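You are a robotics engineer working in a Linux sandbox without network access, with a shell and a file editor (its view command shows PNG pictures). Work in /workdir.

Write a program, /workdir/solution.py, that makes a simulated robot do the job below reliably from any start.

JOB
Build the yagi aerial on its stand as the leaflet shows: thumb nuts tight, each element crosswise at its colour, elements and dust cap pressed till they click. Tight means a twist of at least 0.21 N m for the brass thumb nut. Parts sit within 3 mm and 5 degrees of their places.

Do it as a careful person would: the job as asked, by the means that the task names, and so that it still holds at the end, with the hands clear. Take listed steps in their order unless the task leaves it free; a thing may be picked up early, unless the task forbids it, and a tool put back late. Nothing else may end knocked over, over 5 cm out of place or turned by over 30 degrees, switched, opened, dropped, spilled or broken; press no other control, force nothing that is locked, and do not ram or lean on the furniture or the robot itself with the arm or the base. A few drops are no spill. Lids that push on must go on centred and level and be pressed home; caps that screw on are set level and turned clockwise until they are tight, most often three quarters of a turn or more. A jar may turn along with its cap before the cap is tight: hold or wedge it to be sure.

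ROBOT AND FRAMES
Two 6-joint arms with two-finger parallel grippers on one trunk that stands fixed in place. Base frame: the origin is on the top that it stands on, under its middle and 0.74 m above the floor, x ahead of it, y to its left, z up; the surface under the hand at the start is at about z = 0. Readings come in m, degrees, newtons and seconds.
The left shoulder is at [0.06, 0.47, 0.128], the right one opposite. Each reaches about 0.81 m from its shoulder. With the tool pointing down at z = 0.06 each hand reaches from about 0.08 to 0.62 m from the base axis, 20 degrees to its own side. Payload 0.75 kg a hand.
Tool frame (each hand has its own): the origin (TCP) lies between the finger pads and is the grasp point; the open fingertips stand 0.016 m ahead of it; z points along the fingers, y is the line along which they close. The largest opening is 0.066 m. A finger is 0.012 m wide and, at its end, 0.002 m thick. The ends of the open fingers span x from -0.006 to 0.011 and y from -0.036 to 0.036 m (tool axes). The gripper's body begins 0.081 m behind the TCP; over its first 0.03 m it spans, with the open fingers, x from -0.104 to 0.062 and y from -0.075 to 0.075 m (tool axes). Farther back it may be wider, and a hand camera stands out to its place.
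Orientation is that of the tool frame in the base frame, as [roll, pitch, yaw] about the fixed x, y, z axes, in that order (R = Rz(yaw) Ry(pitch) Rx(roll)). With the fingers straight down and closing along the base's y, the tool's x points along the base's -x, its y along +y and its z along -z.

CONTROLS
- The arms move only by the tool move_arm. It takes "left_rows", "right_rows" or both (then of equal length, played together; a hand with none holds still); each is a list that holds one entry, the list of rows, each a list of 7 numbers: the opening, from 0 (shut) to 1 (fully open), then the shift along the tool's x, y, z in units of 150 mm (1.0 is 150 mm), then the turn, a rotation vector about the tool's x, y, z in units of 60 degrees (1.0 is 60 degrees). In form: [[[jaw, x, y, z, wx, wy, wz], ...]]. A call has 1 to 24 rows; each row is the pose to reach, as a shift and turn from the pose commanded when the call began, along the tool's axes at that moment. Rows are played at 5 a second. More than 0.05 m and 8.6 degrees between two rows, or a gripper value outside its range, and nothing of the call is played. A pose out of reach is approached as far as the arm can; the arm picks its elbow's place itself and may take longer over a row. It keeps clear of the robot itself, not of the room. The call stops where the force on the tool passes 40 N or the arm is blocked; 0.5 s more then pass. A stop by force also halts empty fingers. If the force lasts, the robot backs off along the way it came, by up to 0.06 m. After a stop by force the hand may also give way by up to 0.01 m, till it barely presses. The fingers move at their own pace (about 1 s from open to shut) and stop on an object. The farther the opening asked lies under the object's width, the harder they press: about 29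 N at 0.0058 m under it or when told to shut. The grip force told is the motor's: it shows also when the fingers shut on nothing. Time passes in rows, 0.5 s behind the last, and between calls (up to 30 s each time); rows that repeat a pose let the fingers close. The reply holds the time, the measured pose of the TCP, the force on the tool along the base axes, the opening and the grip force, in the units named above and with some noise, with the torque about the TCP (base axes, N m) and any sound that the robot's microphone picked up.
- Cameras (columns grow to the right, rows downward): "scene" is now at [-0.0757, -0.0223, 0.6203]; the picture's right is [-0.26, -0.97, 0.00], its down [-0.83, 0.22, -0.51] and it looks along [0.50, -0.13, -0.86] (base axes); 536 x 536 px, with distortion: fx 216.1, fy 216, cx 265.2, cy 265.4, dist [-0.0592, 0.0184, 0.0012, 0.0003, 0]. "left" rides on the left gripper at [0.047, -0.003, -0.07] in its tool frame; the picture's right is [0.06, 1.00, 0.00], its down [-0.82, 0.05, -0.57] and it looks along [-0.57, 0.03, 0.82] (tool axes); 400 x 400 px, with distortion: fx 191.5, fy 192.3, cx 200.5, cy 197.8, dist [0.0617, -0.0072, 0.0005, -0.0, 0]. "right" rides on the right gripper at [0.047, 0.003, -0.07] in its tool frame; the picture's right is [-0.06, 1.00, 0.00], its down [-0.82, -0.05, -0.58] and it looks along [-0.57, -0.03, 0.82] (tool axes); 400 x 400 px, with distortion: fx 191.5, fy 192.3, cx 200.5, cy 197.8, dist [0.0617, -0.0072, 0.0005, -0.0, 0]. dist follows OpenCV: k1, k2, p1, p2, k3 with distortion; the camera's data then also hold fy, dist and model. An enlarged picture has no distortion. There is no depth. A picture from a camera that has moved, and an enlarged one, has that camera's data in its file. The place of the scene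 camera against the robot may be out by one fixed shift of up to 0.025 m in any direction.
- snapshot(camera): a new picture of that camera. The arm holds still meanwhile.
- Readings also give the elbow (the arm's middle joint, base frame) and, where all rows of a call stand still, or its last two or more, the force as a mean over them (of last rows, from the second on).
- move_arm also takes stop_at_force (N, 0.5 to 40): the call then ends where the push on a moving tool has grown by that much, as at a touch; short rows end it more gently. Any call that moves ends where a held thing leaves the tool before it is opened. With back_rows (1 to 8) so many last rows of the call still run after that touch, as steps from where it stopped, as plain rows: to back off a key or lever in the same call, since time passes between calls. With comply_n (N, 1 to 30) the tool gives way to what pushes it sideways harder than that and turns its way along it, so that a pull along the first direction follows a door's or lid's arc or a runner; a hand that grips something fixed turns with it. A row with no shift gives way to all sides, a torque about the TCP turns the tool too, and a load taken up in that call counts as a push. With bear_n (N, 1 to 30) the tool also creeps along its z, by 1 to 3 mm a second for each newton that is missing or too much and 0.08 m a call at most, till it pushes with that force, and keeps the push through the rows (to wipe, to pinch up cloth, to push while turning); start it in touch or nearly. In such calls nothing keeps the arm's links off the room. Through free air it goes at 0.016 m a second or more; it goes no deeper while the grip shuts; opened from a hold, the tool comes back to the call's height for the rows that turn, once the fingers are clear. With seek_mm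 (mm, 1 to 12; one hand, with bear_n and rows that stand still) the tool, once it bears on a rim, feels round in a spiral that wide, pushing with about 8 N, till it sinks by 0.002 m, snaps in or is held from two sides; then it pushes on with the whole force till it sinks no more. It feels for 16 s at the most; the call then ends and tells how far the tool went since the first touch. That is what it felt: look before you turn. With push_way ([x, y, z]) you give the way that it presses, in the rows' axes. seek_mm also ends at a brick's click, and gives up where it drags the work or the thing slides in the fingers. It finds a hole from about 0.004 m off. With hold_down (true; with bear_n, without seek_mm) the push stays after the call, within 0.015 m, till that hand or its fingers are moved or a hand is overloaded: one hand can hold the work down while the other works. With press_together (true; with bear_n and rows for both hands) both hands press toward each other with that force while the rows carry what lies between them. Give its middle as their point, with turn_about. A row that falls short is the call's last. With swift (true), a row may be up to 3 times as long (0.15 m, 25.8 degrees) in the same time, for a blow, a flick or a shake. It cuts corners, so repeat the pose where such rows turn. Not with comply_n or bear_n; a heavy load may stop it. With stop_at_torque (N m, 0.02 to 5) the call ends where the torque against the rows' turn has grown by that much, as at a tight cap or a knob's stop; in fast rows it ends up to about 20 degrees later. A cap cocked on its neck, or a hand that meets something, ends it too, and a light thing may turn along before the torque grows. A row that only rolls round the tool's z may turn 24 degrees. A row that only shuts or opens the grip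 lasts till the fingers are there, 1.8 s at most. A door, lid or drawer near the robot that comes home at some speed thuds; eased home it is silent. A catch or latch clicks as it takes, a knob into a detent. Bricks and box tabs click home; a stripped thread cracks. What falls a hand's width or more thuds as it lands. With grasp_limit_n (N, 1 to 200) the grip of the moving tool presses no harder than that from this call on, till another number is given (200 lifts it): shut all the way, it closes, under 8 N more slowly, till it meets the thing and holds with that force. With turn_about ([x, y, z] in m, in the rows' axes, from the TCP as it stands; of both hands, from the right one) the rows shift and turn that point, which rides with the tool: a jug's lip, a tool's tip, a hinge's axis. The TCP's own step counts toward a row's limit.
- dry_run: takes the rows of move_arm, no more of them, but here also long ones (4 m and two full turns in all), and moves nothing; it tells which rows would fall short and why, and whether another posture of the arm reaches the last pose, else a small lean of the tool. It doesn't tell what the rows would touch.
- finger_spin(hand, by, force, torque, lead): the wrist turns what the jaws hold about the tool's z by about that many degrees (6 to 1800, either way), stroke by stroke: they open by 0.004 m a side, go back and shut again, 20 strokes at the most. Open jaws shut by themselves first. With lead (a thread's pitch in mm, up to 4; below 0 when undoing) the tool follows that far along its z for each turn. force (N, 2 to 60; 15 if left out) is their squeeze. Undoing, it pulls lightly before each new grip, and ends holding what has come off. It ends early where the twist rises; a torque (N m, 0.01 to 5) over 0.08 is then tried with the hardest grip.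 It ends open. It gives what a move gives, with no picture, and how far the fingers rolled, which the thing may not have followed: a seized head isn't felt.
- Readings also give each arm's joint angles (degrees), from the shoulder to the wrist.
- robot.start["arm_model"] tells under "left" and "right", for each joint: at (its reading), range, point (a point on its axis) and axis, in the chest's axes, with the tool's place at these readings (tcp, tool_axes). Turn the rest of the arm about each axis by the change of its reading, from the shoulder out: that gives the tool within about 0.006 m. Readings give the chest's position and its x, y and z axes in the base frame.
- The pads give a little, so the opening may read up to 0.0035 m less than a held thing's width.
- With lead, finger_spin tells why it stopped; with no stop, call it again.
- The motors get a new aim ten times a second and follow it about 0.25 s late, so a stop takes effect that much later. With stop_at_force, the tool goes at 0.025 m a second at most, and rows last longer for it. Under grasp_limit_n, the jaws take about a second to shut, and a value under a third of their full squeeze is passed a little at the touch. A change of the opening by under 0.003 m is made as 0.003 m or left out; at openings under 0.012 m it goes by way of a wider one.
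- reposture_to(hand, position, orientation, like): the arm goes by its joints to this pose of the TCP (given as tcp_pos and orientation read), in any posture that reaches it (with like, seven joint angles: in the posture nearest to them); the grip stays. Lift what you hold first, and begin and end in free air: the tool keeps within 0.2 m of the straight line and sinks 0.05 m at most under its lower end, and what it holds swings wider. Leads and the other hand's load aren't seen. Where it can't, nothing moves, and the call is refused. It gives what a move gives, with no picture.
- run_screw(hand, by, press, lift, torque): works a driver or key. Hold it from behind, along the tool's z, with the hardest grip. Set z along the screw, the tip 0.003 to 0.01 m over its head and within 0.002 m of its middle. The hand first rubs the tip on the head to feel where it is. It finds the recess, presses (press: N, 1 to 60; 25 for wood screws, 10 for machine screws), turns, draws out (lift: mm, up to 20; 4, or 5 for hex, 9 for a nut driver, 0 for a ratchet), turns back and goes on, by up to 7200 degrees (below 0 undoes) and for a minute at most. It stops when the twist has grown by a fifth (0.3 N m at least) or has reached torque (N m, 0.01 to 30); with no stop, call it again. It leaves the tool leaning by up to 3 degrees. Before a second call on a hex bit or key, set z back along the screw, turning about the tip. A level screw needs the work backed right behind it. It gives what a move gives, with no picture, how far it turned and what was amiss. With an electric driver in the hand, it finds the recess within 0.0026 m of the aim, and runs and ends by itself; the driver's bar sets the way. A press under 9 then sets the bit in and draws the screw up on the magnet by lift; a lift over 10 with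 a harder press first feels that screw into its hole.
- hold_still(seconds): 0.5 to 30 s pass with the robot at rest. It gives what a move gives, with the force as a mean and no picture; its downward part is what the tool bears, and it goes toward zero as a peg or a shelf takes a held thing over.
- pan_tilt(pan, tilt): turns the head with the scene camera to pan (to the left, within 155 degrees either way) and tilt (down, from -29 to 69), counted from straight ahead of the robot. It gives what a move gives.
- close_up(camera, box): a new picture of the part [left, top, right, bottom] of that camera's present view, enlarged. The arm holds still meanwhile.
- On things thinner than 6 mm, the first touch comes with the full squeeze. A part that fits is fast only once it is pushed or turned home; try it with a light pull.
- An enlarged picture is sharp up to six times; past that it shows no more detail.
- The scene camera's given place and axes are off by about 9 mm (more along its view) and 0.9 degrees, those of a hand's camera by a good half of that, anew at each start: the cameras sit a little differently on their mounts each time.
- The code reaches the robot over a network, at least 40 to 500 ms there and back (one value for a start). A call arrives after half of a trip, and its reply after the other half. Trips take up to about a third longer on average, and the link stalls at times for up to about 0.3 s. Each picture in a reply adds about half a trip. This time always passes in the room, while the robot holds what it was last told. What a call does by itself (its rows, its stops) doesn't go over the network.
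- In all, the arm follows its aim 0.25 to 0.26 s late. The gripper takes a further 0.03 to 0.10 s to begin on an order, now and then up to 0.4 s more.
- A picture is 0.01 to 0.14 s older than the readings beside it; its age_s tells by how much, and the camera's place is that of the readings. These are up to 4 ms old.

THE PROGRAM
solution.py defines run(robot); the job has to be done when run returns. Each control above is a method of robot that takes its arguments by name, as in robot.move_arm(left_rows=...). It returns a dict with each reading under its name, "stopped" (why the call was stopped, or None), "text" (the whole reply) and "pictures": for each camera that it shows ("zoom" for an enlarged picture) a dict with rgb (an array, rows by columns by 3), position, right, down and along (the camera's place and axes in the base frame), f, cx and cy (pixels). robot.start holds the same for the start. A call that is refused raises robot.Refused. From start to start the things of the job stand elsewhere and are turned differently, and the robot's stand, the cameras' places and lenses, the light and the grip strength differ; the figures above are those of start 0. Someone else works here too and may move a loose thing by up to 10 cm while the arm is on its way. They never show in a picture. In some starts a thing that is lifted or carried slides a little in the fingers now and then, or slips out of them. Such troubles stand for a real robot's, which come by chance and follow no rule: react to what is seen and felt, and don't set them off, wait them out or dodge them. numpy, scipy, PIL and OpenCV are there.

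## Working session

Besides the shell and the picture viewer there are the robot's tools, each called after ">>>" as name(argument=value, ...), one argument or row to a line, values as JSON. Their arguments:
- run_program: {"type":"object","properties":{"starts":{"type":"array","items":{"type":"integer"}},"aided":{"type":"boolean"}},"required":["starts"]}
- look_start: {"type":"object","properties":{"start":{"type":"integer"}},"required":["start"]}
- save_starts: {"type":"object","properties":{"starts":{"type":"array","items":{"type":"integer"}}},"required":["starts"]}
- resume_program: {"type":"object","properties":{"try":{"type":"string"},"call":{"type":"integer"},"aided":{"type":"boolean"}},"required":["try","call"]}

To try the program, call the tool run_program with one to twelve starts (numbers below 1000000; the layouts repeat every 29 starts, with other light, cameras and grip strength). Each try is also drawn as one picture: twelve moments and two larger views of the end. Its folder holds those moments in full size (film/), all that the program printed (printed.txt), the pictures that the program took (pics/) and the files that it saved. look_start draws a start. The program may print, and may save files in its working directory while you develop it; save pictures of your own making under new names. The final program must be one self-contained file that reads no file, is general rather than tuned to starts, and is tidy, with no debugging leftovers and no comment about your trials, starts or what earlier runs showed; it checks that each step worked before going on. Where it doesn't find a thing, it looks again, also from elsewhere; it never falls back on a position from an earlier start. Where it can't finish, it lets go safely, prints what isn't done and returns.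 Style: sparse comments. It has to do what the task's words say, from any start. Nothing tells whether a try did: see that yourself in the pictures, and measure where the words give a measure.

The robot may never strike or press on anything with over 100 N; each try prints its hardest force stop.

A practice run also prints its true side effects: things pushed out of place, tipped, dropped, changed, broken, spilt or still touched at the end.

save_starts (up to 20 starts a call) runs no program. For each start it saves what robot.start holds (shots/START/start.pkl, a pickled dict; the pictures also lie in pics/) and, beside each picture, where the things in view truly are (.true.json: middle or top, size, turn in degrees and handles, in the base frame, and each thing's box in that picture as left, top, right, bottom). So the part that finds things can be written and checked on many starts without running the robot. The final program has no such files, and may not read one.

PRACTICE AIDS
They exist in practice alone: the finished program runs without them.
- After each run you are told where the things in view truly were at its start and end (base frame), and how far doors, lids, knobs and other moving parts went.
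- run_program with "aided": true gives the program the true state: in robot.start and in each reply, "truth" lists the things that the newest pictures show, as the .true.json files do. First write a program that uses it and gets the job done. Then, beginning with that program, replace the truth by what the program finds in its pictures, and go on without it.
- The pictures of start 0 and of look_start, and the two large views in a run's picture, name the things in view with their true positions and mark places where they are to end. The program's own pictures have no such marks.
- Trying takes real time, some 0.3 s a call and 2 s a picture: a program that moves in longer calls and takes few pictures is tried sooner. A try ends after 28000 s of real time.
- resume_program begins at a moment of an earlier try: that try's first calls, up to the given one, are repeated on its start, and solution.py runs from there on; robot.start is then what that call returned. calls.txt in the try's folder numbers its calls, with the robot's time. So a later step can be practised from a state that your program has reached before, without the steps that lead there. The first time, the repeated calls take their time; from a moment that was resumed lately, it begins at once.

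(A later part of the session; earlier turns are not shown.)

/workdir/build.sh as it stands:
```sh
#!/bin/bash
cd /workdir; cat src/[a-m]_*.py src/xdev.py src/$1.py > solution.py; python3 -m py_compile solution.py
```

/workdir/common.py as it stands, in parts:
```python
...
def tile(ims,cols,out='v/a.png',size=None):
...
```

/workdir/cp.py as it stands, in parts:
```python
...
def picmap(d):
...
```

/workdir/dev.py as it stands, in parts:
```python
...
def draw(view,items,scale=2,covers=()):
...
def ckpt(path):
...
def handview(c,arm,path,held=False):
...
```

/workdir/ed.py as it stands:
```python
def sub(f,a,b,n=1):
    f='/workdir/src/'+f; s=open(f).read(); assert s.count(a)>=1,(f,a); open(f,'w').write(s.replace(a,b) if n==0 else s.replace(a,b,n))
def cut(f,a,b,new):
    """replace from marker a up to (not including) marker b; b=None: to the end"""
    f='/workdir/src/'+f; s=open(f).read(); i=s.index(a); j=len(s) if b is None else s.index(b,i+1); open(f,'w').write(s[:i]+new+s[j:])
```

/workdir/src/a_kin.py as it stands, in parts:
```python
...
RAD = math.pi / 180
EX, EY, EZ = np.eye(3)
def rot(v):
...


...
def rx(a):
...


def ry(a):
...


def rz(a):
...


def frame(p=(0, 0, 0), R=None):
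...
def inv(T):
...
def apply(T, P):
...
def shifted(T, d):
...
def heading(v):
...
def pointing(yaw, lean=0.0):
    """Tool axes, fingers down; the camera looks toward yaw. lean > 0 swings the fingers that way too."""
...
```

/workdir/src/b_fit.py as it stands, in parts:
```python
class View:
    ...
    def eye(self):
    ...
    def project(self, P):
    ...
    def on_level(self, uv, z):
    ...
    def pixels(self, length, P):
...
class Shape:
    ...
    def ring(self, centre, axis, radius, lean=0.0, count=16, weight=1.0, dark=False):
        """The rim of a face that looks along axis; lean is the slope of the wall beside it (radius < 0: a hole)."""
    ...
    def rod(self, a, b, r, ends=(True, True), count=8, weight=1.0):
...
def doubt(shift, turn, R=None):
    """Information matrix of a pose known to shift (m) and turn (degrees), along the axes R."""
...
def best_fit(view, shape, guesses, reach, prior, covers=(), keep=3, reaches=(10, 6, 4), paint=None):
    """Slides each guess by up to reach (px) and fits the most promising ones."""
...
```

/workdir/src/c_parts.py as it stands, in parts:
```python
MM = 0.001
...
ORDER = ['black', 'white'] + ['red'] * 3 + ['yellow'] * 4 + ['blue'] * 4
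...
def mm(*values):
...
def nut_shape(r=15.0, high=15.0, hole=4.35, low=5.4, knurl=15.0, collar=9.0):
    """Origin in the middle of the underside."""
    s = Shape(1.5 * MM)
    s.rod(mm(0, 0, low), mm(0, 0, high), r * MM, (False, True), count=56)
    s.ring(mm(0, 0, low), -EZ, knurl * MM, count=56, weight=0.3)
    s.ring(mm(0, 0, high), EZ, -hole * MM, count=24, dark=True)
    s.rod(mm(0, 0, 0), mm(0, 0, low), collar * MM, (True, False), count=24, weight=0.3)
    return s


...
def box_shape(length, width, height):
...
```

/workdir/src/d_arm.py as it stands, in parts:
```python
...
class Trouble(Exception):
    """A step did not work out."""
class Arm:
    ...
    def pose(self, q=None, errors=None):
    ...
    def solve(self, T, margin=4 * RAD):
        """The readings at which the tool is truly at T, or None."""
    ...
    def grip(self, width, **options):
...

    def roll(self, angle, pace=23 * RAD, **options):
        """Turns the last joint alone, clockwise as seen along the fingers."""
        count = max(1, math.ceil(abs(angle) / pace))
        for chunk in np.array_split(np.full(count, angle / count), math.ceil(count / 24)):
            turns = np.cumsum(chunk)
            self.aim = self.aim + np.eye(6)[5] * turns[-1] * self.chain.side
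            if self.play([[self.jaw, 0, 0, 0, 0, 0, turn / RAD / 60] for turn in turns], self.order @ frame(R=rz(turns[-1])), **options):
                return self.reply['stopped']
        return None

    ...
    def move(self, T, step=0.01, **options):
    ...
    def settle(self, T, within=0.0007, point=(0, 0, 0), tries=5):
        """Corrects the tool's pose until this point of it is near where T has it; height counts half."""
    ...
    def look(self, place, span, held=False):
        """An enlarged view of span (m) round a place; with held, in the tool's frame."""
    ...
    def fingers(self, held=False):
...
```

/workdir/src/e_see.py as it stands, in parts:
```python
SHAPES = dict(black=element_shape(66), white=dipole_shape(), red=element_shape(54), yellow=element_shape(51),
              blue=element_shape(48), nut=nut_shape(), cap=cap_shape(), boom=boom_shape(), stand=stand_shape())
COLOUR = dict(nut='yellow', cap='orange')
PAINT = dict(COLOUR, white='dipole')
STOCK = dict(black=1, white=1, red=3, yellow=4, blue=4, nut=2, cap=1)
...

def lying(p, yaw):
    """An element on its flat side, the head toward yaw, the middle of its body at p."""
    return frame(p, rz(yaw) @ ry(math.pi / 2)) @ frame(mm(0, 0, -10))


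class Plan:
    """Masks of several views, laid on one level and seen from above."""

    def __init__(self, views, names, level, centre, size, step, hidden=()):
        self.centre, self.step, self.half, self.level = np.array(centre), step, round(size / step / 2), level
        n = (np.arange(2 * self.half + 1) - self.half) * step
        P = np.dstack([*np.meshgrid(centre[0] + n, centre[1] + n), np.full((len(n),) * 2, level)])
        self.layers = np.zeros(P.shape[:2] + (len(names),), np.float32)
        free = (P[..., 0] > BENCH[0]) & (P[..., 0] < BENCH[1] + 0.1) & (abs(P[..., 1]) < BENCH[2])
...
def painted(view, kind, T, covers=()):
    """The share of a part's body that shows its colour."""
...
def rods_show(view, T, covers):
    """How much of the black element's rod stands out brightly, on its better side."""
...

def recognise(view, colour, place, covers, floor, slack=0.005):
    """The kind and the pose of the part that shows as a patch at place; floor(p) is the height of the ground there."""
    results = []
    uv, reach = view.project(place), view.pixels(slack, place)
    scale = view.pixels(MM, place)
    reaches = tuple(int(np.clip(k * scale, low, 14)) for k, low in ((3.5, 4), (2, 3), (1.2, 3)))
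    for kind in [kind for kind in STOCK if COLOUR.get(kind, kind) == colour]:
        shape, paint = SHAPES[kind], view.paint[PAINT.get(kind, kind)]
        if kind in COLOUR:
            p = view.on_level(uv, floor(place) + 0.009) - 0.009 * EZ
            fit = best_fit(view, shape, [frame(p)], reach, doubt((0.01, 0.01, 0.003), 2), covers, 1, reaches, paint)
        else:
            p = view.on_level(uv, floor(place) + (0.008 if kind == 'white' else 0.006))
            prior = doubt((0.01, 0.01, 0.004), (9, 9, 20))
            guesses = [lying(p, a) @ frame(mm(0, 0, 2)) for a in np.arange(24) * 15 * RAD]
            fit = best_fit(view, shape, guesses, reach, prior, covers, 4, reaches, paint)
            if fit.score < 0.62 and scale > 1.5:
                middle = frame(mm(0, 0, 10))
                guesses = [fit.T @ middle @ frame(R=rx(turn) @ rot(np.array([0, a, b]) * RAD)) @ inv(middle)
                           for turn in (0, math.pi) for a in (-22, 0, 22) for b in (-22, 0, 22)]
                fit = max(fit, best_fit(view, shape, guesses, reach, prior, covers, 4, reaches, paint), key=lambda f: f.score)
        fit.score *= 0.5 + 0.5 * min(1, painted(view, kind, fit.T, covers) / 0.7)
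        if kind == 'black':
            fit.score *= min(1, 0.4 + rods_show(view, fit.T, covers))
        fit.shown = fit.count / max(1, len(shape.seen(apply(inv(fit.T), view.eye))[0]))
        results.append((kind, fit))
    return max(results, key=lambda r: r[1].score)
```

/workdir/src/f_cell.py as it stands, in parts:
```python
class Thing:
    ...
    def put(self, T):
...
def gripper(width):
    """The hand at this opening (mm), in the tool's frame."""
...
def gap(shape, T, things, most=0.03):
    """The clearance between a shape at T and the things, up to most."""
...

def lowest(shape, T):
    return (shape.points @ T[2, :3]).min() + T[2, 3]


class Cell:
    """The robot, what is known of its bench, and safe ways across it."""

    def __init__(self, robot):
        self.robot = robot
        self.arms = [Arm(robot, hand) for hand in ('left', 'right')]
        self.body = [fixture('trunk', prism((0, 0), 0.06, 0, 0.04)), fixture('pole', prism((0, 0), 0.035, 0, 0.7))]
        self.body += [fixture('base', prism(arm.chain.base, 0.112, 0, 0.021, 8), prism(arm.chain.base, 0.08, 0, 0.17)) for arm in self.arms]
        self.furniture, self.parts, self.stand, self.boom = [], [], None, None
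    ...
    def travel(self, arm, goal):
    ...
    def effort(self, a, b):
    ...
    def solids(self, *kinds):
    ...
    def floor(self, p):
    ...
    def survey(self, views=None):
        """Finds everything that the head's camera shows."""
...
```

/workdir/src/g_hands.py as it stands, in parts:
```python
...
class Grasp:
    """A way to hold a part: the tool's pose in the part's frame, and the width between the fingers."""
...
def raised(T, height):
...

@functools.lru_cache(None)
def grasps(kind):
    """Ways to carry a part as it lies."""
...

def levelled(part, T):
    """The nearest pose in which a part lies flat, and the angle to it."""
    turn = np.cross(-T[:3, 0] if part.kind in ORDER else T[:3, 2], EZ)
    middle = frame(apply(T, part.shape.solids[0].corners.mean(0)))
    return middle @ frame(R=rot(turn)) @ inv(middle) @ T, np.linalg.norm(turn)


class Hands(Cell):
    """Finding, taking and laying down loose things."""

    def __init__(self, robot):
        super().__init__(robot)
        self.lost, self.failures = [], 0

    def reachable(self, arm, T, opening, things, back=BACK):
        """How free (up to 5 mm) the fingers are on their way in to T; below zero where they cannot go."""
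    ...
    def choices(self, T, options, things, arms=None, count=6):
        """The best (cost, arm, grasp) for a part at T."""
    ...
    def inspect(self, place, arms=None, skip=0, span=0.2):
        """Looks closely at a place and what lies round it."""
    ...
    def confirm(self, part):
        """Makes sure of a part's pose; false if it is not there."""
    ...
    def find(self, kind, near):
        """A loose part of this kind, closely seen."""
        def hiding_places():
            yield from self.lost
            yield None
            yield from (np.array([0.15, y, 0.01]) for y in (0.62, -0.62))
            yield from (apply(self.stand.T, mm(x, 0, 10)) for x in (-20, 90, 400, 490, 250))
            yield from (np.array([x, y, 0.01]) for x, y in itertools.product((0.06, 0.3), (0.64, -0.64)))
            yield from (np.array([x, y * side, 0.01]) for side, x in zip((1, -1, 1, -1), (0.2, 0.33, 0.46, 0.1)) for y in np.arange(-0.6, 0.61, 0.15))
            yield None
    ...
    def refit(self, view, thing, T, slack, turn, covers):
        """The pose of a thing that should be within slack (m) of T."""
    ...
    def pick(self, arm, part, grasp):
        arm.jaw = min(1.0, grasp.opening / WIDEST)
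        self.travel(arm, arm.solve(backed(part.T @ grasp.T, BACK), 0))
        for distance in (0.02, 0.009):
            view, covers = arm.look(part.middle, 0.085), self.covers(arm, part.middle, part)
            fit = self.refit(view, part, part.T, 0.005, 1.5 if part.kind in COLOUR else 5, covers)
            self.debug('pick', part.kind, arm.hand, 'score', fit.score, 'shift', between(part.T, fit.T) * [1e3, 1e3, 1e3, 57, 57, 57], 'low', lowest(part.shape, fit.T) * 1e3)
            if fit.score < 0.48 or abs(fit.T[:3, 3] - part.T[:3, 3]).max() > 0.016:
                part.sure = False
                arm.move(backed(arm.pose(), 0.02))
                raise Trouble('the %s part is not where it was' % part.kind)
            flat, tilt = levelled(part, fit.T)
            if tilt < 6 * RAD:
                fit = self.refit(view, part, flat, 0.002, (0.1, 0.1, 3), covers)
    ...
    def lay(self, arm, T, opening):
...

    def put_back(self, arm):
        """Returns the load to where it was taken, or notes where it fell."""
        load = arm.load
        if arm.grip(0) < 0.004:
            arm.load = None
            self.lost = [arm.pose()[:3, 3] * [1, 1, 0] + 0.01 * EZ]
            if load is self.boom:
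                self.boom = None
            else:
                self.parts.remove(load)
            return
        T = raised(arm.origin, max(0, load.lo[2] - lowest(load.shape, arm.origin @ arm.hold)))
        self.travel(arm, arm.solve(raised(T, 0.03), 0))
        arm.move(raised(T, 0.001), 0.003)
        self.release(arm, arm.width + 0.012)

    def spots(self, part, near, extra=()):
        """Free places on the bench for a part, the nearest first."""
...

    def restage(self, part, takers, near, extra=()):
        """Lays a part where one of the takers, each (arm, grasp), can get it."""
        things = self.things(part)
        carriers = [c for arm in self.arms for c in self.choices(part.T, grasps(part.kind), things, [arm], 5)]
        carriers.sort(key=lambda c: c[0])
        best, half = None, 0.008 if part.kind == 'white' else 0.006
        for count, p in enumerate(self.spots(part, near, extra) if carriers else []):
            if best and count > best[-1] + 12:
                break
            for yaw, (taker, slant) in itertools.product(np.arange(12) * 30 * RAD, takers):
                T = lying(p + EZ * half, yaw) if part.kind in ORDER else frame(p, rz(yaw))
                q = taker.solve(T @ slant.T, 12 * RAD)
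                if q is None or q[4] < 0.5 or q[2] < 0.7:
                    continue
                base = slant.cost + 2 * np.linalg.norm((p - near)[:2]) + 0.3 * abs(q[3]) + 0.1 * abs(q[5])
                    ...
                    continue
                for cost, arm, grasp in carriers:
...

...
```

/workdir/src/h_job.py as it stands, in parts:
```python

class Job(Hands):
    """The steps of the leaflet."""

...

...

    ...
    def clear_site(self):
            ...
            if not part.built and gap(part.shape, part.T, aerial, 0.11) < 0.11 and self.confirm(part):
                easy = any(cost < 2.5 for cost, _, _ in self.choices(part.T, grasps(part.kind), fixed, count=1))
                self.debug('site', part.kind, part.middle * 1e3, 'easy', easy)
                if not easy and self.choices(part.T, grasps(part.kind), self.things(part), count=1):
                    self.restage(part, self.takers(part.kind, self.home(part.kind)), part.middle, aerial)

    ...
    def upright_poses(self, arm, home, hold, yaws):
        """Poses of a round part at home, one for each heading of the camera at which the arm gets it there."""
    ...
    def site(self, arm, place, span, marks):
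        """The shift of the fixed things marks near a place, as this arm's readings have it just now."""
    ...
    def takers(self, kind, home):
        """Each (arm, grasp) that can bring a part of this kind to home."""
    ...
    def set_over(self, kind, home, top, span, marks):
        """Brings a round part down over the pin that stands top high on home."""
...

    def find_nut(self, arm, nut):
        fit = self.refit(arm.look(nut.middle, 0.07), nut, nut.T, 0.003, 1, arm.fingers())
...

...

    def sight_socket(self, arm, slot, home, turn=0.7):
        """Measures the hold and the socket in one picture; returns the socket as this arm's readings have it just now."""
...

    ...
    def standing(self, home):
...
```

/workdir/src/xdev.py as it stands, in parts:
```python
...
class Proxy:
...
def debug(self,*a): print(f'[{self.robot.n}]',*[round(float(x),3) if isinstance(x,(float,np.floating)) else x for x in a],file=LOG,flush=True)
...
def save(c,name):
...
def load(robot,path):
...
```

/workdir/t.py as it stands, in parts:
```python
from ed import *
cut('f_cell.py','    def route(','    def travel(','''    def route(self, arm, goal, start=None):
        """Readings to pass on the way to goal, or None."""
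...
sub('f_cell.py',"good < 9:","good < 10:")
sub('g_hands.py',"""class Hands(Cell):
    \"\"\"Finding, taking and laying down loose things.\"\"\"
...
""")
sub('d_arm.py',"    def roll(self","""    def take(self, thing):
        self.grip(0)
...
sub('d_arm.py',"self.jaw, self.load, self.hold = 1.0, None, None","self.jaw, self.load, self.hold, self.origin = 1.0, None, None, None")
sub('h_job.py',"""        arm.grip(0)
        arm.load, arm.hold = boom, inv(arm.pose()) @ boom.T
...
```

```bash
cd /workdir; cp -r src src_bak1; grep -n "lying(\|lowest(" src/*.py | cut -c1-140; python3 - <<'E'
from ed import *
cut('e_see.py','def lying(','class Plan:','''def rests(kind):
    """The pitches at which a part can lie: first as it should, then a quarter turn further each."""
    return np.array([0, 1, 2] if kind in COLOUR else [1] if kind == 'white' else [1, 2]) * math.pi / 2


def underside(kind, turns):
    return ry(-rests(kind)[turns]) @ -EZ


def tumbled(kind, T):
    """By how many quarter turns a part lies wrong."""
    return min(range(len(rests(kind))), key=lambda turns: T[2, :3] @ underside(kind, turns))


def lowest(shape, T):
    return (shape.points @ T[2, :3]).min() + T[2, 3]


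def resting(kind, p, yaw, turns=0):
    """A part lying on the level of p, the middle of its body over p."""
    T = frame(p, rz(yaw) @ ry(rests(kind)[turns])) @ frame(-SHAPES[kind].solids[0].corners.mean(0))
    return shifted(T, EZ * (p[2] - lowest(SHAPES[kind], T)))


''')
cut('f_cell.py','def lowest(','class Cell:','')
cut('e_see.py','def recognise(',None,'''def recognise(view, colour, place, covers, floor, slack=0.005):
    """The kind and the pose of the part that shows as a patch at place; floor(p) is the height of the ground there."""
    uv, reach = view.project(place), view.pixels(slack, place)
    scale = view.pixels(MM, place)
    reaches = tuple(int(np.clip(k * scale, low, 14)) for k, low in ((3.5, 4), (2, 3), (1.2, 3)))

    def match(kind, turns):
        shape, paint = SHAPES[kind], view.paint[PAINT.get(kind, kind)]
        middle = frame(shape.solids[0].corners.mean(0))
        height = (resting(kind, np.zeros(3), 0, turns) @ middle)[2, 3]
        p = view.on_level(uv, floor(place) + height) - height * EZ
        if kind in COLOUR and turns != 1:
            guesses, prior = [resting(kind, p, 0, turns)], doubt((0.01, 0.01, 0.003), 2)
        else:
            guesses = [resting(kind, p, a, turns) @ frame(mm(0, 0, 0 if turns else 2)) for a in np.arange(24) * 15 * RAD]
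            prior = doubt((0.01, 0.01, 0.004), (2, 2, 20) if turns else (9, 9, 20))
        fit = best_fit(view, shape, guesses, reach, prior, covers, 4, reaches, paint)
        if fit.score < 0.62 and scale > 1.5 and kind in ORDER and not turns:
            guesses = [fit.T @ middle @ frame(R=rx(turn) @ rot(np.array([0, a, b]) * RAD)) @ inv(middle)
                       for turn in (0, math.pi) for a in (-22, 0, 22) for b in (-22, 0, 22)]
            fit = max(fit, best_fit(view, shape, guesses, reach, prior, covers, 4, reaches, paint), key=lambda f: f.score)
        fit.score *= 0.5 + 0.5 * min(1, painted(view, kind, fit.T, covers) / 0.7)
        if kind == 'black':
            fit.score *= min(1, 0.4 + rods_show(view, fit.T, covers))
        fit.shown = fit.count / max(1, len(shape.seen(apply(inv(fit.T), view.eye))[0]))
        return fit.score - 0.02 * bool(turns), kind, fit
    kinds = [kind for kind in STOCK if COLOUR.get(kind, kind) == colour]
    results = [match(kind, 0) for kind in kinds]
    score, best, _ = max(results, key=lambda r: r[0])
    if scale > 1.2:
        results += [match(kind, turns) for kind in kinds for turns in range(1, len(rests(kind))) if score < 0.7 or kind == best and kind in COLOUR]
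    return max(results, key=lambda r: r[0])[1:]
''')
sub('c_parts.py',"""    s.rod(mm(0, 0, 0), mm(0, 0, low), collar""","""    s.ring(mm(0, 0, 0), -EZ, -hole * MM, count=24, dark=True)
    s.rod(mm(0, 0, 0), mm(0, 0, low), collar""")
cut('g_hands.py','@functools.lru_cache(None)\ndef grasps','@functools.lru_cache(None)\ndef slanted','''def fitting(kind, candidates):
    """Grasps from (point, approach, closing, width, cost), either way round, where the fingers go past the part."""
    alone, centre = [Thing(kind, np.eye(4))], dict(nut=0.0, cap=2.0).get(kind, 3.2)
    found = [Grasp(point, approach, closing * side, width, cost, centre) for point, approach, closing, width, cost in candidates for side in (1, -1)]
    return [g for g in found if gap(gripper(round(g.width / MM) + 5), g.T, alone) > 0.0014]


@functools.lru_cache(None)
def grasps(kind, turns=0, rare=False):
    """Ways to carry a part as it lies; the rare ones are for narrow places."""
    down, width = underside(kind, turns), 30 if kind == 'nut' else 16
    if kind in COLOUR and turns == 1:
        styles = [(mm(4.5, 0, 10 if kind == 'nut' else 7), EY, width, 0), (mm(3, 0, 7.3), EZ, 14.5, 0.5)]
    elif kind in COLOUR:
        styles = [(mm(0, 0, 12 if turns else 4 if kind == 'nut' else 5), rz(a * RAD)[:, 0], width, 0) for a in range(0, 180, 15)]
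    elif turns:
        styles = [(mm(0, 0, -2.5), EY, 8, 0), (mm(0, 0, 12), EX, 12, 0)]
    elif kind == 'white':
        styles = [(mm(-3.2, 0, 11), EY, 24, 0.3), (mm(3.5, 0, 9), EZ, 42, 0), (mm(3, 0, 27), EY, 10, 1), (mm(2.5, 0, -7.5), EY, 8, 1.5)]
    else:
        styles = [(mm(3.6, 0, 14), EY, 18, 0), (mm(3, 0, 4), EZ, 32.6, 0.3), (mm(2.5, 0, -7.5), EY, 8, 1.2)]
    ranges = ((0, 8, -8, 20, -20, 33, -33, 45, -45), (0, 3), (0, 3, -2, -8), (0, 14, -14)) if rare else ((0, 15, -15, 30, -30), (0, 2.5), (0,), (0,))
    candidates = []
    for (point, closing, width, cost), tilt, rise, shift, lean in itertools.product(styles, *ranges):
        if (kind in ORDER or not (rise or shift or lean)) and (shift > -8 or width == 18):
            across_ = np.cross(closing, down)
            R = rot(closing * tilt * RAD) @ rot(across_ * lean * RAD)
            lift = rise + 5 * abs(math.sin(tilt * RAD)) + 3.3 * (shift == -8)
            candidates.append((point - down * lift * MM - across_ * shift * MM, R @ down, R @ closing, width,
                               cost + abs(tilt) / (30 if kind in ORDER else 5) + (rise + abs(shift)) / 3 + abs(lean) / 15 + rare))
    return fitting(kind, candidates)


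@functools.lru_cache(None)
def tipping(kind, turns):
    """Ways to hold a part that lies wrong so that the hand can lay it down a quarter turn better."""
    point, width = dict(nut=(mm(2.5, 0, 5.5 + 2 * turns), 30), cap=(mm(2.5, 0, 2.5 + 3 * turns), 16)).get(kind, (mm(1, 0, -5.5), 8))
    return fitting(kind, [(point, ry(angle * RAD) @ underside(kind, turns), EY, width, abs(angle - 45) / 20) for angle in (45, 39, 51, 33, 57)])


''')
cut('g_hands.py','def levelled','class Hands','''def levelled(part, T):
    """The nearest pose in which a part lies flat, and the angle to it."""
    turn = np.cross(T[:3, :3] @ underside(part.kind, tumbled(part.kind, T)), -EZ)
    middle = frame(apply(T, part.shape.solids[0].corners.mean(0)))
    return middle @ frame(R=rot(turn)) @ inv(middle) @ T, np.linalg.norm(turn)


''')
sub('g_hands.py',"fit = self.refit(view, part, part.T, 0.005, 1.5 if part.kind in COLOUR else 5, covers)","fit = self.refit(view, part, part.T, 0.005, (1.5, 1.5, 5) if part.kind in COLOUR else 5, covers)")
sub('g_hands.py',"""            yield None
            yield from (np.array([0.15""","""            yield None
            yield from [t.middle for t in self.parts if not (t.sure or t.built) and COLOUR.get(t.kind, t.kind) == COLOUR.get(kind, kind)]
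            yield from (np.array([0.15""")
cut('g_hands.py','    def restage(',None,'''    def carriers(self, part, options=None):
        """The best (cost, arm, grasp) of either arm for a part as it lies."""
        for family in [options] if options else (grasps(part.kind, tumbled(part.kind, part.T), rare) for rare in (False, True)):
            found = [c for arm in self.arms for c in self.choices(part.T, family, self.things(part), [arm], 5)]
            if found:
                break
        return sorted(found, key=lambda c: c[0])

    def removal(self, part, carriers, takers, near, turns, extra=()):
        """The best (arm, grasp, pose) to lay a part where one of the takers, each (arm, grasp), can get it."""
        things, best = self.things(part), None
        for count, p in enumerate(self.spots(part, near, extra) if carriers else []):
            if best and count > best[1] + 12:
                break
            for yaw in np.arange(12) * 30 * RAD:
                T = resting(part.kind, p, yaw, turns)
                for taker, slant in takers:
                    q = taker.solve(T @ slant.T, 12 * RAD)
                    if q is None or q[4] < 0.5 or q[2] < 0.7:
                        continue
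                    base = slant.cost + 2 * np.linalg.norm((p - near)[:2]) + 0.3 * abs(q[3]) + 0.1 * abs(q[5])
                    if best and base + carriers[0][0] > best[0] or self.reachable(taker, T @ slant.T, slant.opening + 0.01, things + list(extra)) < 0.004:
                        continue
                    for cost, arm, grasp in carriers:
                        there = arm.solve(T @ grasp.T)
                        if there is not None:
                            cost += base + 0.15 * self.effort(there, arm.solve(part.T @ grasp.T)) + 0.3 * (arm is not taker)
                            if (not best or cost < best[0]) and self.reachable(arm, T @ grasp.T, grasp.opening, things) > 0.003:
                                best = (cost, count, arm, grasp, T)
        return best and best[2:]

    def carry(self, part, arm, grasp, T):
        self.debug('restage', part.kind, arm.hand, 'width', grasp.width, 'open', grasp.opening, 'cost', grasp.cost, 'from', part.middle * 1e3, 'to', T[:3, 3] * 1e3, tumbled(part.kind, part.T), tumbled(part.kind, T))
        self.pick(arm, part, grasp)
        self.lay(arm, T, grasp.width + 0.012)

    def handles(self, kind, turns):
        """An (arm, grasp) of either arm that is of use for a part lying so."""
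        return list(itertools.product(self.arms, tipping(kind, turns)[:2] if turns else grasps(kind)[:1]))

    def restage(self, part, takers, near, extra=()):
        """Moves a part to a better place, or else a neighbour that is in the way."""
        neighbours = [t for t in self.parts if t is not part and not t.built and gap(t.shape, t.T, [part], 0.035) < 0.035]
        for thing in [part] + neighbours:
            turns = tumbled(thing.kind, thing.T)
            if thing is part or self.confirm(thing):
                plan = self.removal(thing, self.carriers(thing), takers if thing is part and not turns else self.handles(thing.kind, turns), near, turns,
                                    list(extra) + [Thing('boom', part.T, box_shape(0.1, 0.1, 0.1))] * (thing is not part))
                if plan:
                    return self.carry(thing, *plan)
        raise Trouble('no way to move the %s part' % part.kind)

    def tip(self, part, near):
        """Lays a part that lies wrong a quarter turn better, or else where that can be done."""
        turns = tumbled(part.kind, part.T)
        spins = [part.T @ frame(R=rz(a * RAD)) for a in range(0, 360, 180 if part.kind in ORDER else 30 if turns == 2 else 360)]
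        part.put(min(spins, key=lambda T: min((c[0] for c in self.choices(T, tipping(part.kind, turns), self.things(part), count=1)), default=9)))
        plan = self.removal(part, self.carriers(part, tipping(part.kind, turns)), self.handles(part.kind, turns - 1), near, turns - 1)
        if plan:
            self.carry(part, *plan)
            part.sure = False
        else:
            self.restage(part, None, near)

    def fetch(self, kind, takers, near):
        """Gets a part of this kind into the hand of one of the takers; returns that arm."""
        moved = 0
        for _ in range(7):
            part = self.find(kind, near)
            if tumbled(kind, part.T):
                self.tip(part, near)
                continue
            things = self.things(part)
            direct = [c for arm in self.arms for c in self.choices(part.T, [g for a, g in takers if a is arm], things, [arm], 1)]
            cost, arm, grasp = min(direct, key=lambda c: c[0], default=(99, None, None))
            self.debug('fetch', kind, part.middle * 1e3, 'cost', cost)
            if cost < 2.5 + 2 * moved:
                self.pick(arm, part, grasp)
                return arm
            self.restage(part, takers if kind in ORDER else [(a, g) for a, g in takers if g is grasps(kind)[0]], near)
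            moved += 1
        raise Trouble('the %s part is hard to get at' % kind)
''')
sub('h_job.py',"if not easy and self.choices(part.T, grasps(part.kind), self.things(part), count=1):","if not easy and self.carriers(part):")
sub('h_job.py',"self.choices(part.T, grasps(part.kind), fixed, count=1))","self.choices(part.T, grasps(part.kind, tumbled(part.kind, part.T)), fixed, count=1))")
sub('g_hands.py',"""            self.lost = [arm.pose()[:3, 3] * [1, 1, 0] + 0.01 * EZ]
            if load is self.boom:
                self.boom = None
            else:
                self.parts.remove(load)
            return""","""            self.forget(load, arm.pose()[:3, 3])
            return""")
sub('g_hands.py',"""    def put_back(""","""    def forget(self, thing, place):
        self.lost = [place * [1, 1, 0] + 0.01 * EZ]
        if thing is self.boom:
            self.boom = None
        else:
            self.parts.remove(thing)

    def put_back(""")
cut('h_job.py','    def find_nut(','    def sight_socket','''    def find_nut(self, arm, nut, place):
        fit = self.refit(arm.look(place + 0.01 * EZ, 0.07), nut, frame(place), 0.003, 1, arm.fingers())
        if fit.score < 0.5:
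            self.forget(nut, place)
            raise Trouble('the nut has left the stud')
        return fit.T[:3, 3]

    def wrench(self, arm):
        """Turns the gripped nut on by small steps; returns the twist (N m) that it has borne."""
        twists = [0.0]
        while len(twists) < 12 and sorted(twists * 2)[-2] < TWIST and twists[-1] < 0.5:
            arm.roll(2.5 * RAD, rest=2)
            twists.append(arm.reply[arm.hand + '_torque'][2])
        self.debug('   wrench', np.array(twists), arm.reply[arm.hand + '_wrist_force'])
        return max(twists)

    def screw(self, arm, nut, seat):
        """Turns the nut down its stud in long strokes of the wrist, and then tight."""
        side, limit = arm.chain.side, 165 * RAD
        seen = self.find_nut(arm, nut, seat + 0.005 * EZ)
        arm.roll(-math.pi if arm.q[5] * side > 0 else math.pi)
        centre, seated, twists = (seen + self.find_nut(arm, nut, seen)) / 2, False, []
        for stroke in range(22):
            height = seen[2] - seat[2]
            arm.roll(-limit - arm.q[5] * side if not seated else min(0, 90 * RAD - arm.q[5] * side) - 7 * RAD)
            arm.settle(frame([*centre[:2], seen[2] + 0.0195], pointing(heading(-arm.pose()[:3, 0]))), 0.0007, tries=3)
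            arm.grip(0)
            if seated:
                twists.append(self.wrench(arm))
                seated = twists[-1] > 0.15
            else:
                if height > 0.0075:
                    arm.move(raised(arm.pose(), -0.002), learn=False)
                seated = arm.roll(limit - arm.q[5] * side, (23 if height > 0.0028 else 11) * RAD, stop_at_torque=0.15)
                self.debug('   roll', seated, arm.q[5] * side / RAD, arm.reply[arm.hand + '_torque'], arm.reply[arm.hand + '_wrist_force'], arm.pose()[:3, 3] * 1e3)
            arm.grip(0.044)
            seen = self.find_nut(arm, nut, np.r_[centre[:2], seen[2]])
            self.debug('   height', (seen - seat) * 1e3)
            if seen[2] - seat[2] < 0.003 and twists and twists[-1] >= (TWIST if len(twists) < 4 else 0.26) and twists[-1:] == twists[-1:] and self.firm(twists):
                return
        raise Trouble('the thumb nut does not get tight')

    def fasten(self, x):
        home, marks = self.seat() @ frame([x, 0, 0]), [self.stand, self.boom]
        nut = self.standing(home)
        if nut:
            arm, grasp = self.takers('nut', home)[0]
            arm.jaw, T = 0.67, self.upright_poses(arm, home, inv(grasp.T), range(0, 360, 15))[0]
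            self.travel(arm, arm.solve(raised(T @ grasp.T, 0.04), 0))
            seat = self.site(arm, home[:3, 3], 0.16, marks) @ T
            arm.move(raised(seat @ grasp.T, 0.02))
        else:
            arm, seat = self.set_over('nut', home, 0.0123, 0.16, marks)
            nut, arm.load = arm.load, None
            nut.put(home)
            nut.built = True
            arm.roll(165 * RAD - arm.q[5] * arm.chain.side, stop_at_torque=0.15)
        try:
            arm.grip(0.044)
            self.screw(arm, nut, seat[:3, 3])
        finally:
            arm.grip(0.044)
            arm.move(raised(arm.pose(), 0.03))

''')
sub('h_job.py',"""        side, limit = arm.chain.side, 165 * RAD
        seen""","""        side, limit = arm.chain.side, 165 * RAD
        seen""")
sub('h_job.py',"""            if seen[2] - seat[2] < 0.003 and twists and twists[-1] >= (TWIST if len(twists) < 4 else 0.26) and twists[-1:] == twists[-1:] and self.firm(twists):
                return""","""            if seen[2] - seat[2] < 0.003 and twist >= (TWIST if firm < 4 else 0.26):
                return""")
sub('h_job.py',"""centre, seated, twists = (seen + self.find_nut(arm, nut, seen)) / 2, False, []
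        for stroke in range(22):
            height = seen[2] - seat[2]""","""centre, seated, firm = (seen + self.find_nut(arm, nut, seen)) / 2, False, 0
        for _ in range(22):
            height, twist = seen[2] - seat[2], 0.0""")
sub('h_job.py',"""                twists.append(self.wrench(arm))
                seated = twists[-1] > 0.15""","""                twist = self.wrench(arm)
                seated, firm = twist > 0.15, firm + (twist > 0.15)""")
sub('h_job.py',"while len(twists) < 12 and sorted(twists * 2)[-2] < TWIST and twists[-1] < 0.5:","while len(twists) < 12 and sum(twist >= TWIST for twist in twists) < 2 and twists[-1] < 0.45:")
sub('h_job.py',"class Job(Hands):","TWIST = 0.3\n\n\nclass Job(Hands):")
sub('d_arm.py',"def roll(self, angle, pace=23 * RAD, **options):","def roll(self, angle, pace=23 * RAD, rest=0, **options):")
sub('d_arm.py',"turns = np.cumsum(chunk)","turns = np.cumsum(np.r_[chunk, np.zeros(rest)])")
E
python3 - <<'E'
from dev import *
t=time.time()
for k in ('blue','white','nut','cap'):
    for turns in range(len(rests(k))):
        print(k,turns,underside(k,turns),len(grasps(k,turns)),len(grasps(k,turns,True)),len(tipping(k,turns)) if turns else '',resting(k,np.zeros(3),0,turns)[:3,3]*1e3,round(time.time()-t,1))
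c=ckpt('runs/035_start4/ck_s0.pkl')
p=[t for t in c.parts if np.linalg.norm(t.middle[:2]-[.248,.218])<.03][0]
t=time.time()
for cost,arm,g in c.carriers(p): print(cost,g.width,g.opening,apply(g.T,mm(3.2,0,16))*1e3,g.T[:3,2],c.reachable(arm,p.T@g.T,g.opening,c.things(p)))
print(time.time()-t)
E
```

```text
src/e_see.py:11:def lying(p, yaw):
src/e_see.py:205:            guesses = [lying(p, a) @ frame(mm(0, 0, 2)) for a in np.arange(24) * 15 * RAD]
src/f_cell.py:60:def lowest(shape, T):
src/f_cell.py:83:        least = gap(hand, T, things, min(most, lowest(hand, T)))
src/f_cell.py:87:            least = gap(arm.load.shape, T @ arm.hold, things, min(least, lowest(arm.load.shape, T @ arm.hold)))
src/g_hands.py:85:        if lowest(hand, T) < -0.001 or gap(hand, T, things, 0.002) < 0.0002:
src/g_hands.py:191:            self.debug('pick', part.kind, arm.hand, 'score', fit.score, 'shift', between(part.T, fit.T) * [1e3, 1e3, 1e3,
src/g_hands.py:262:        T = raised(arm.origin, max(0, load.lo[2] - lowest(load.shape, arm.origin @ arm.hold)))
src/g_hands.py:285:                T = lying(p + EZ * half, yaw) if part.kind in ORDER else frame(p, rz(yaw))
blue 0 [ 1.  0. -0.] 44 469  [-10.5   0.    6. ] 0.3
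blue 1 [0. 0. 1.] 40 323 8 [-0.  0. 21.] 0.5
white 0 [ 1.  0. -0.] 52 677  [-10.5   0.    8. ] 1.1
nut 0 [ 0.  0. -1.] 120 216  [0. 0. 0.] 1.2
nut 1 [ 1.  0. -0.] 20 36 10 [-10.2    0.    14.91] 1.2
nut 2 [0. 0. 1.] 120 216 10 [-0.  0. 15.] 1.3
cap 0 [ 0.  0. -1.] 120 216  [-0.  0.  0.] 1.4
cap 1 [ 1.  0. -0.] 20 36 10 [-7.   0.   7.9] 1.4
cap 2 [0. 0. 1.] 120 216 10 [-0.  0. 14.] 1.5
5.54794821886378 0.018000000000000002 0.032 [-3.4  0.   6. ] [0.99 0.   0.14] 0.004357933967843043
5.803872468473519 0.018000000000000002 0.032 [-3.4  0.   6. ] [0.99 0.   0.14] 0.003994527292319184
7.050095402789633 0.018000000000000002 0.032 [-3.4  0.   6. ] [ 0.99  0.   -0.14] 0.0023890115238840715
7.351452938830376 0.008 0.022 [-1.2  0.  -9.5] [ 0.96  0.24 -0.14] 0.0021555278657928723
7.419073734888652 0.018000000000000002 0.032 [-3.4  0.   6. ] [ 0.99  0.   -0.14] 0.0018587532162718176
1.1881113052368164
```

```bash
cd /workdir; python3 - <<'E'
from ed import *
sub('g_hands.py',"def fitting(kind, candidates):","def fitting(kind, candidates, room=0.0014):")
sub('g_hands.py',"g.T, alone) > 0.0014]","g.T, alone) > room]")
cut('g_hands.py',"    ranges = ((0, 8","\n\n@functools.lru_cache(None)\ndef tipping","""        styles += [(mm(-2, 0, 6), EY, 18, 2.5)] * rare
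    ranges = ((0, 8, -8, 20, -20, 33, -33, 45, -45), (0, 3), (0, 1.8, -3), (0, 14, -14)) if rare else ((0, 15, -15, 30, -30), (0, 2.5), (0,), (0,))
    candidates = []
    for (point, closing, width, cost), tilt, rise, shift, lean in itertools.product(styles, *ranges):
        lift, aside = rise + 5 * abs(math.sin(tilt * RAD)), np.cross(closing, down)
        if (kind in ORDER or not (rise or shift or lean)) and not (rise and point[0] < 0):
            R = rot(closing * tilt * RAD) @ rot(aside * lean * RAD)
            candidates.append((point + (aside * shift - down * lift) * MM, R @ down, R @ closing, width,
                               cost + abs(tilt) / (30 if kind in ORDER else 5) + (rise + abs(shift)) / 3 + abs(lean) / 15 + rare))
    return fitting(kind, candidates, 0.0004 if rare else 0.0014)
""")
E
python3 - <<'E'
from dev import *
c=ckpt('runs/035_start4/ck_s0.pkl')
p=[t for t in c.parts if np.linalg.norm(t.middle[:2]-[.248,.218])<.03][0]
t=time.time()
for cost,arm,g in c.carriers(p): print(cost,g.width,g.opening,apply(g.T,mm(3.2,0,16))*1e3,g.T[:3,2],c.reachable(arm,p.T@g.T,g.opening,c.things(p)))
print(time.time()-t)
E
cat > src/x7.py <<'E'
def run(robot):
    self=load(Proxy(robot),'/workdir/runs/035_start0/ck_s3.pkl')
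    near=np.array([0.4,0.25,0])
    for kind in ('nut','cap','red'):
      try:
        part=self.find(kind,near)
        for turns in range(1,len(rests(kind))):
            # tip the wrong way on purpose
            for rep in range(2):
                opts=tipping(kind,turns)
                spins=[part.T@frame(R=rz(a*RAD)) for a in (range(0,360,30) if kind in COLOUR and turns==1 else (0,))]
                part.put(min(spins,key=lambda T:min((c[0] for c in self.choices(T,opts,self.things(part),count=1)),default=9)))
                plan=self.removal(part,self.carriers(part,opts),self.handles(kind,turns),near,turns)
                if plan: break
                self.restage(part,list(itertools.product(self.arms,opts[:2])),near) if turns==1 else self.carry(part,*self.removal(part,self.carriers(part),list(itertools.product(self.arms,opts[:2])),near,turns-1))
            self.carry(part,*plan)
            part.sure=False
            place=part.middle
            for skip in range(2):
                self.inspect(place,skip=skip)
                self.debug('SEEN',[(t.kind,tumbled(t.kind,t.T),t.sure,t.middle*1e3) for t in self.parts if np.linalg.norm(t.middle-place)<0.03])
            self.survey()
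            self.debug('SEEN',[(t.kind,tumbled(t.kind,t.T),t.sure,t.middle*1e3) for t in self.parts if np.linalg.norm(t.middle-place)<0.03])
            part=min(self.parts,key=lambda t:np.linalg.norm(t.middle-place))
      except Exception: self.debug(traceback.format_exc())
    save(self,'tumbled')
E
./build.sh x7
```

```text
4.572435842438533 0.018000000000000002 0.032 [-2.7  0.   6. ] [0.99 0.   0.14] 0.004084899250664013
4.86145550319655 0.018000000000000002 0.032 [-2.7  0.   6. ] [0.99 0.   0.14] 0.003674211627483508
4.929854899284452 0.018000000000000002 0.032 [-2.   0.   4.2] [ 1.  0. -0.] 0.004141908339312047
4.9681846945887385 0.018000000000000002 0.032 [-2.  0.  6.] [ 1.  0. -0.] 0.0032266506138409305
5.033682502992527 0.018000000000000002 0.032 [-2.  0.  6.] [ 1.  0. -0.] 0.0031357190643692516
1.637927532196045
```

>>> resume_program(
  try="035_start0",
  call=195,
  aided=true,
)

```text
start 0: the program ran to its end; ended at 453 s after 91 calls; force stops 0; side effects: none; picture: runs/037_start0/film.png
truly, at the start (base frame, m): aerial boom middle [0.385, -0.097, 0.01], turned -89.0 degrees; brass thumb nut middle [0.474, 0.193, 0.008], turned -93.0 degrees; brass thumb nut middle [0.426, 0.203, 0.008], turned -92.0 degrees; black reflector middle [0.484, 0.067, 0.006], turned -162.0 degrees; white dipole middle [0.238, 0.036, 0.01], turned -174.0 degrees; red director middle [0.205, 0.267, 0.006], turned -16.0 degrees; red director middle [0.181, 0.387, 0.006], turned 6.0 degrees; red director middle [0.465, -0.242, 0.006], turned -119.0 degrees; yellow director middle [0.315, -0.092, 0.014], turned 40.0 degrees; yellow director middle [0.444, -0.411, 0.006], turned 19.0 degrees; yellow director middle [0.302, -0.364, 0.01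], turned -81.0 degrees; blue director middle [0.412, 0.263, 0.006], turned -18.0 degrees; blue director middle [0.387, -0.618, 0.006], turned -147.0 degrees; blue director middle [0.212, -0.305, 0.006], turned -22.0 degrees; blue director middle [0.187, -0.386, 0.006], turned -155.0 degrees; orange dust cap middle [0.502, 0.264, 0.007], turned -65.0 degrees
truly, at the end (base frame, m): aerial boom middle [0.29, -0.1, 0.05], turned -90.0 degrees; brass thumb nut middle [0.474, 0.193, 0.008], turned -93.0 degrees; brass thumb nut middle [0.456, 0.327, 0.015], turned -149.0 degrees; black reflector middle [0.484, 0.067, 0.006], turned -162.0 degrees; white dipole middle [0.238, 0.036, 0.01], turned -174.0 degrees; red director middle [0.377, 0.325, 0.017], turned -59.0 degrees; red director middle [0.181, 0.387, 0.006], turned 6.0 degrees; red director middle [0.465, -0.242, 0.006], turned -119.0 degrees; yellow director middle [0.187, -0.121, 0.006], turned -60.0 degrees; yellow director middle [0.444, -0.411, 0.006], turned 19.0 degrees; yellow director middle [0.384, -0.473, 0.006], turned 150.0 degrees; yellow director middle [0.133, -0.635, 0.006], turned -114.0 degrees; blue director middle [0.412, 0.263, 0.006], turned -18.0 degrees; blue director middle [0.387, -0.618, 0.006], turned -147.0 degrees; blue director middle [0.212, -0.305, 0.006], turned -22.0 degrees; blue director middle [0.187, -0.386, 0.006], turned -155.0 degrees
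```

```bash
cd /workdir; cut -c1-190 runs/037_start0/log.txt | grep -vE "pick|  at|width 2|width 1"; python3 cp.py 037_start0 195-300
```

```text
[195] restage nut left width 0.03 open 0.044 cost 0.0 from [427.07 196.92   7.45] to [449.9  328.83  14.91] 0 1
[211]    hold nut 0.889 [-0.93 -0.36 -1.02  0.13  0.05  0.13] loose 0.889 [-0.93 -1.02  0.08]
[213]    hold nut 0.614 [ 0.03  0.02  0.01 -0.11 -0.17 -0.1 ] loose 0.638 [ 0.09 -1.25 -2.82]
[219] SEEN [('nut', 1, True, array([458.48, 319.23,  13.62]))]
[221] SEEN [('nut', 1, True, array([458.34, 320.85,  13.81]))]
[236] SEEN [('nut', 1, True, array([458.34, 320.85,  13.81]))]
[236] restage nut left width 0.03 open 0.044 cost 0.0 from [458.34 320.85  13.81] to [430. 360.  15.] 1 2
[242] Traceback (most recent call last):
  File "solution.py", line 2279, in run
    self.carry(part,*plan)
    ~~~~~~~~~~^^^^^^^^^^^^
  File "solution.py", line 1739, in carry
    ~~~~~~~~~^^^^^^^^^^^^^^^^^^
    raise Trouble('the %s part is not where it was' % part.kind)
<run_path>.Trouble: the nut part is not where it was

[244] restage cap left width 0.016 open 0.03 cost 0.0 from [503.2  256.23   6.1 ] to [380. 360.  14.] 2 2
[249] Traceback (most recent call last):
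  File "solution.py", line 2278, in run
    self.restage(part,list(itertools.product(self.arms,opts[:2])),near) if turns==1 else self.carry(part,*self.removal(part,self.carriers(part),list(itertools.product(self.arms,opts[:2])),ne
    ~~~~~~~~~~~~^^^^^^^^^^^^^^^^^^^^^^^^^^^^^^^^^^^^^^^^^^^^^^^^^^^^^^^
  File "solution.py", line 1755, in restage
    return self.carry(thing, *plan)
           ~~~~~~~~~~^^^^^^^^^^^^^^
  File "solution.py", line 1739, in carry
    ~~~~~~~~~^^^^^^^^^^^^^^^^^^
    raise Trouble('the %s part is not where it was' % part.kind)
<run_path>.Trouble: the cap part is not where it was

[249] restage red left width 0.008 open 0.022 cost 0.3 from [200.49 265.03   7.18] to [380. 320.  21.] 0 1
[259]    width 7.0 8.0
[261]    hold red 0.641 [-0.14 -0.24  0.12  0.13 -0.18 -0.35] loose 0.681 [-0.59  0.21  5.49]
[263]    hold red 0.846 [-0.03  0.01  0.08  0.02  0.02  0.11] loose 0.846 [-0.03  0.1   0.08]
[269] SEEN [('red', 1, True, array([378.19, 320.2 ,  10.98]))]
[271] SEEN [('red', 1, True, array([378.84, 320.53,  11.48]))]
[286] SEEN [('red', 1, True, array([378.84, 320.53,  11.48]))]
[286] CHECKPOINT tumbled calls 286 clock 451.9 real 122 cpu 14
[195, 197, 199, 211, 213, 219, 221, 224, 225, 226, 227, 228, 230, 231, 232, 234, 235, 236, 239, 241, 244, 246, 248, 251, 253, 261, 263, 269, 271, 274, 275, 276, 277, 278, 280, 281, 282, 284, 285, 286]
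```

```bash
cd /workdir; grep -E "pick (nut|cap)" runs/037_start0/log.txt | cut -c1-150;  python3 cp.py 037_start0 213-221 239-248 269
```

```text
[197] pick nut left score 0.819 shift [-2.    0.35  1.28  0.63 -0.45 -0.29] low -1.629
[199] pick nut left score 0.8 shift [ 0.1   0.23  0.47  0.6   0.07 -0.02] low -1.475
[239] pick nut left score 0.495 shift [ 2.74 -2.98  2.61  0.57  0.47 -0.41] low 1.286
[241] pick nut left score 0.435 shift [-0.45  0.25  0.49  0.63  0.7   0.8 ] low 1.562
[246] pick cap left score 0.841 shift [ 0.43  0.83  1.74 -0.8   0.01 -0.66] low 0.59
[248] pick cap left score 0.073 shift [ 3.12 -7.69  5.88  0.   -0.08 -0.13] low 6.661
[213, 219, 221, 239, 241, 244, 246, 248, 269]
```

View /workdir/v/a.png

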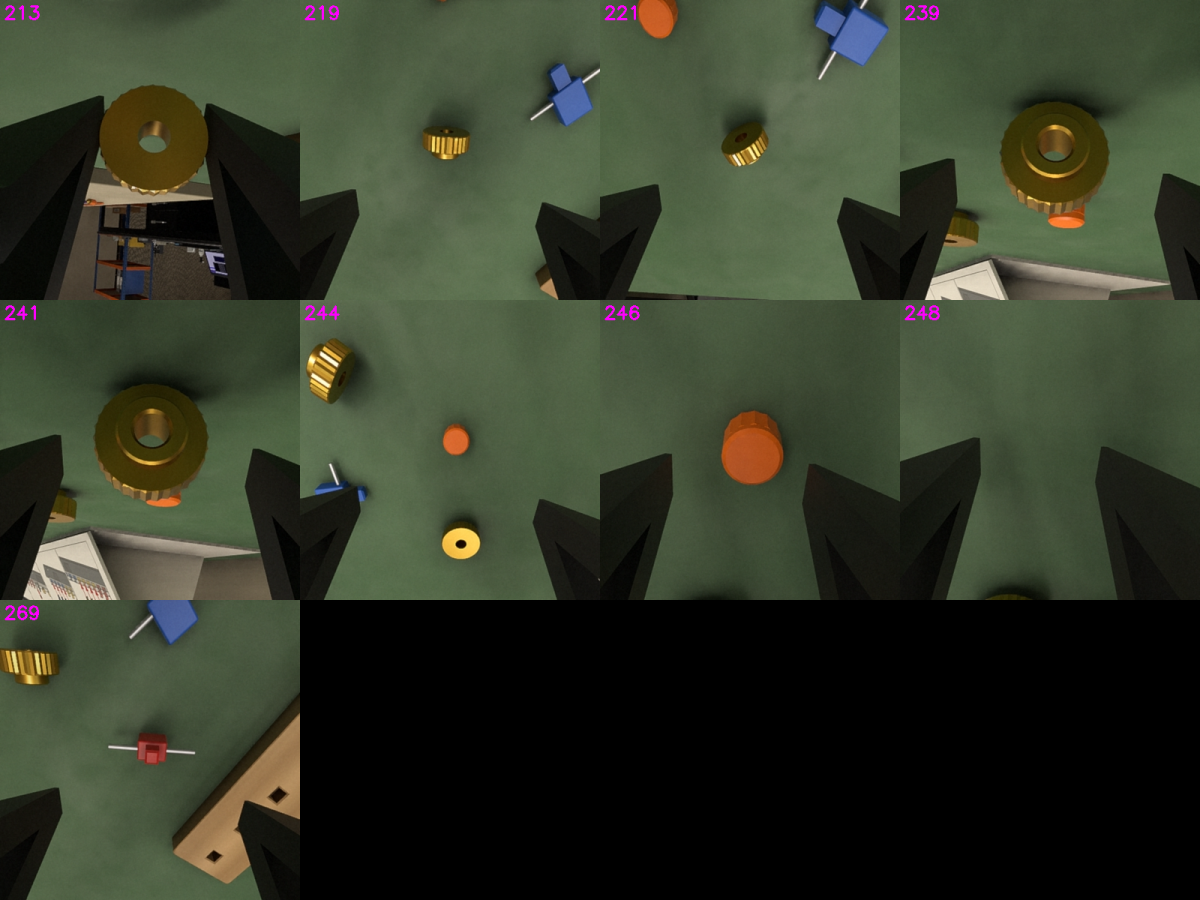

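```bash
cd /workdir; python3 - <<'E'
from dev import *
from cp import picmap
c=ckpt('runs/037_start0/ck_tumbled.pkl'); M=picmap('runs/037_start0')
p=[t for t in c.parts if t.kind=='nut' and tumbled('nut',t.T)][0]
ims=[];items=[]
for n in (239,241):
    v,q=handview(c,c.arms[0],M[n])
    f=best_fit(v,p.shape,[p.T],30,doubt(.005,3),(),1,(12,8,5,4),v.paint['yellow']); print(f.score)
    ims.append(draw(v,[(p.shape,f.T)],1.5)); items.append([v,f.T,{}])
tile(ims,2)
E
```

```text
0.5545173448347664
0.487693077072949
```

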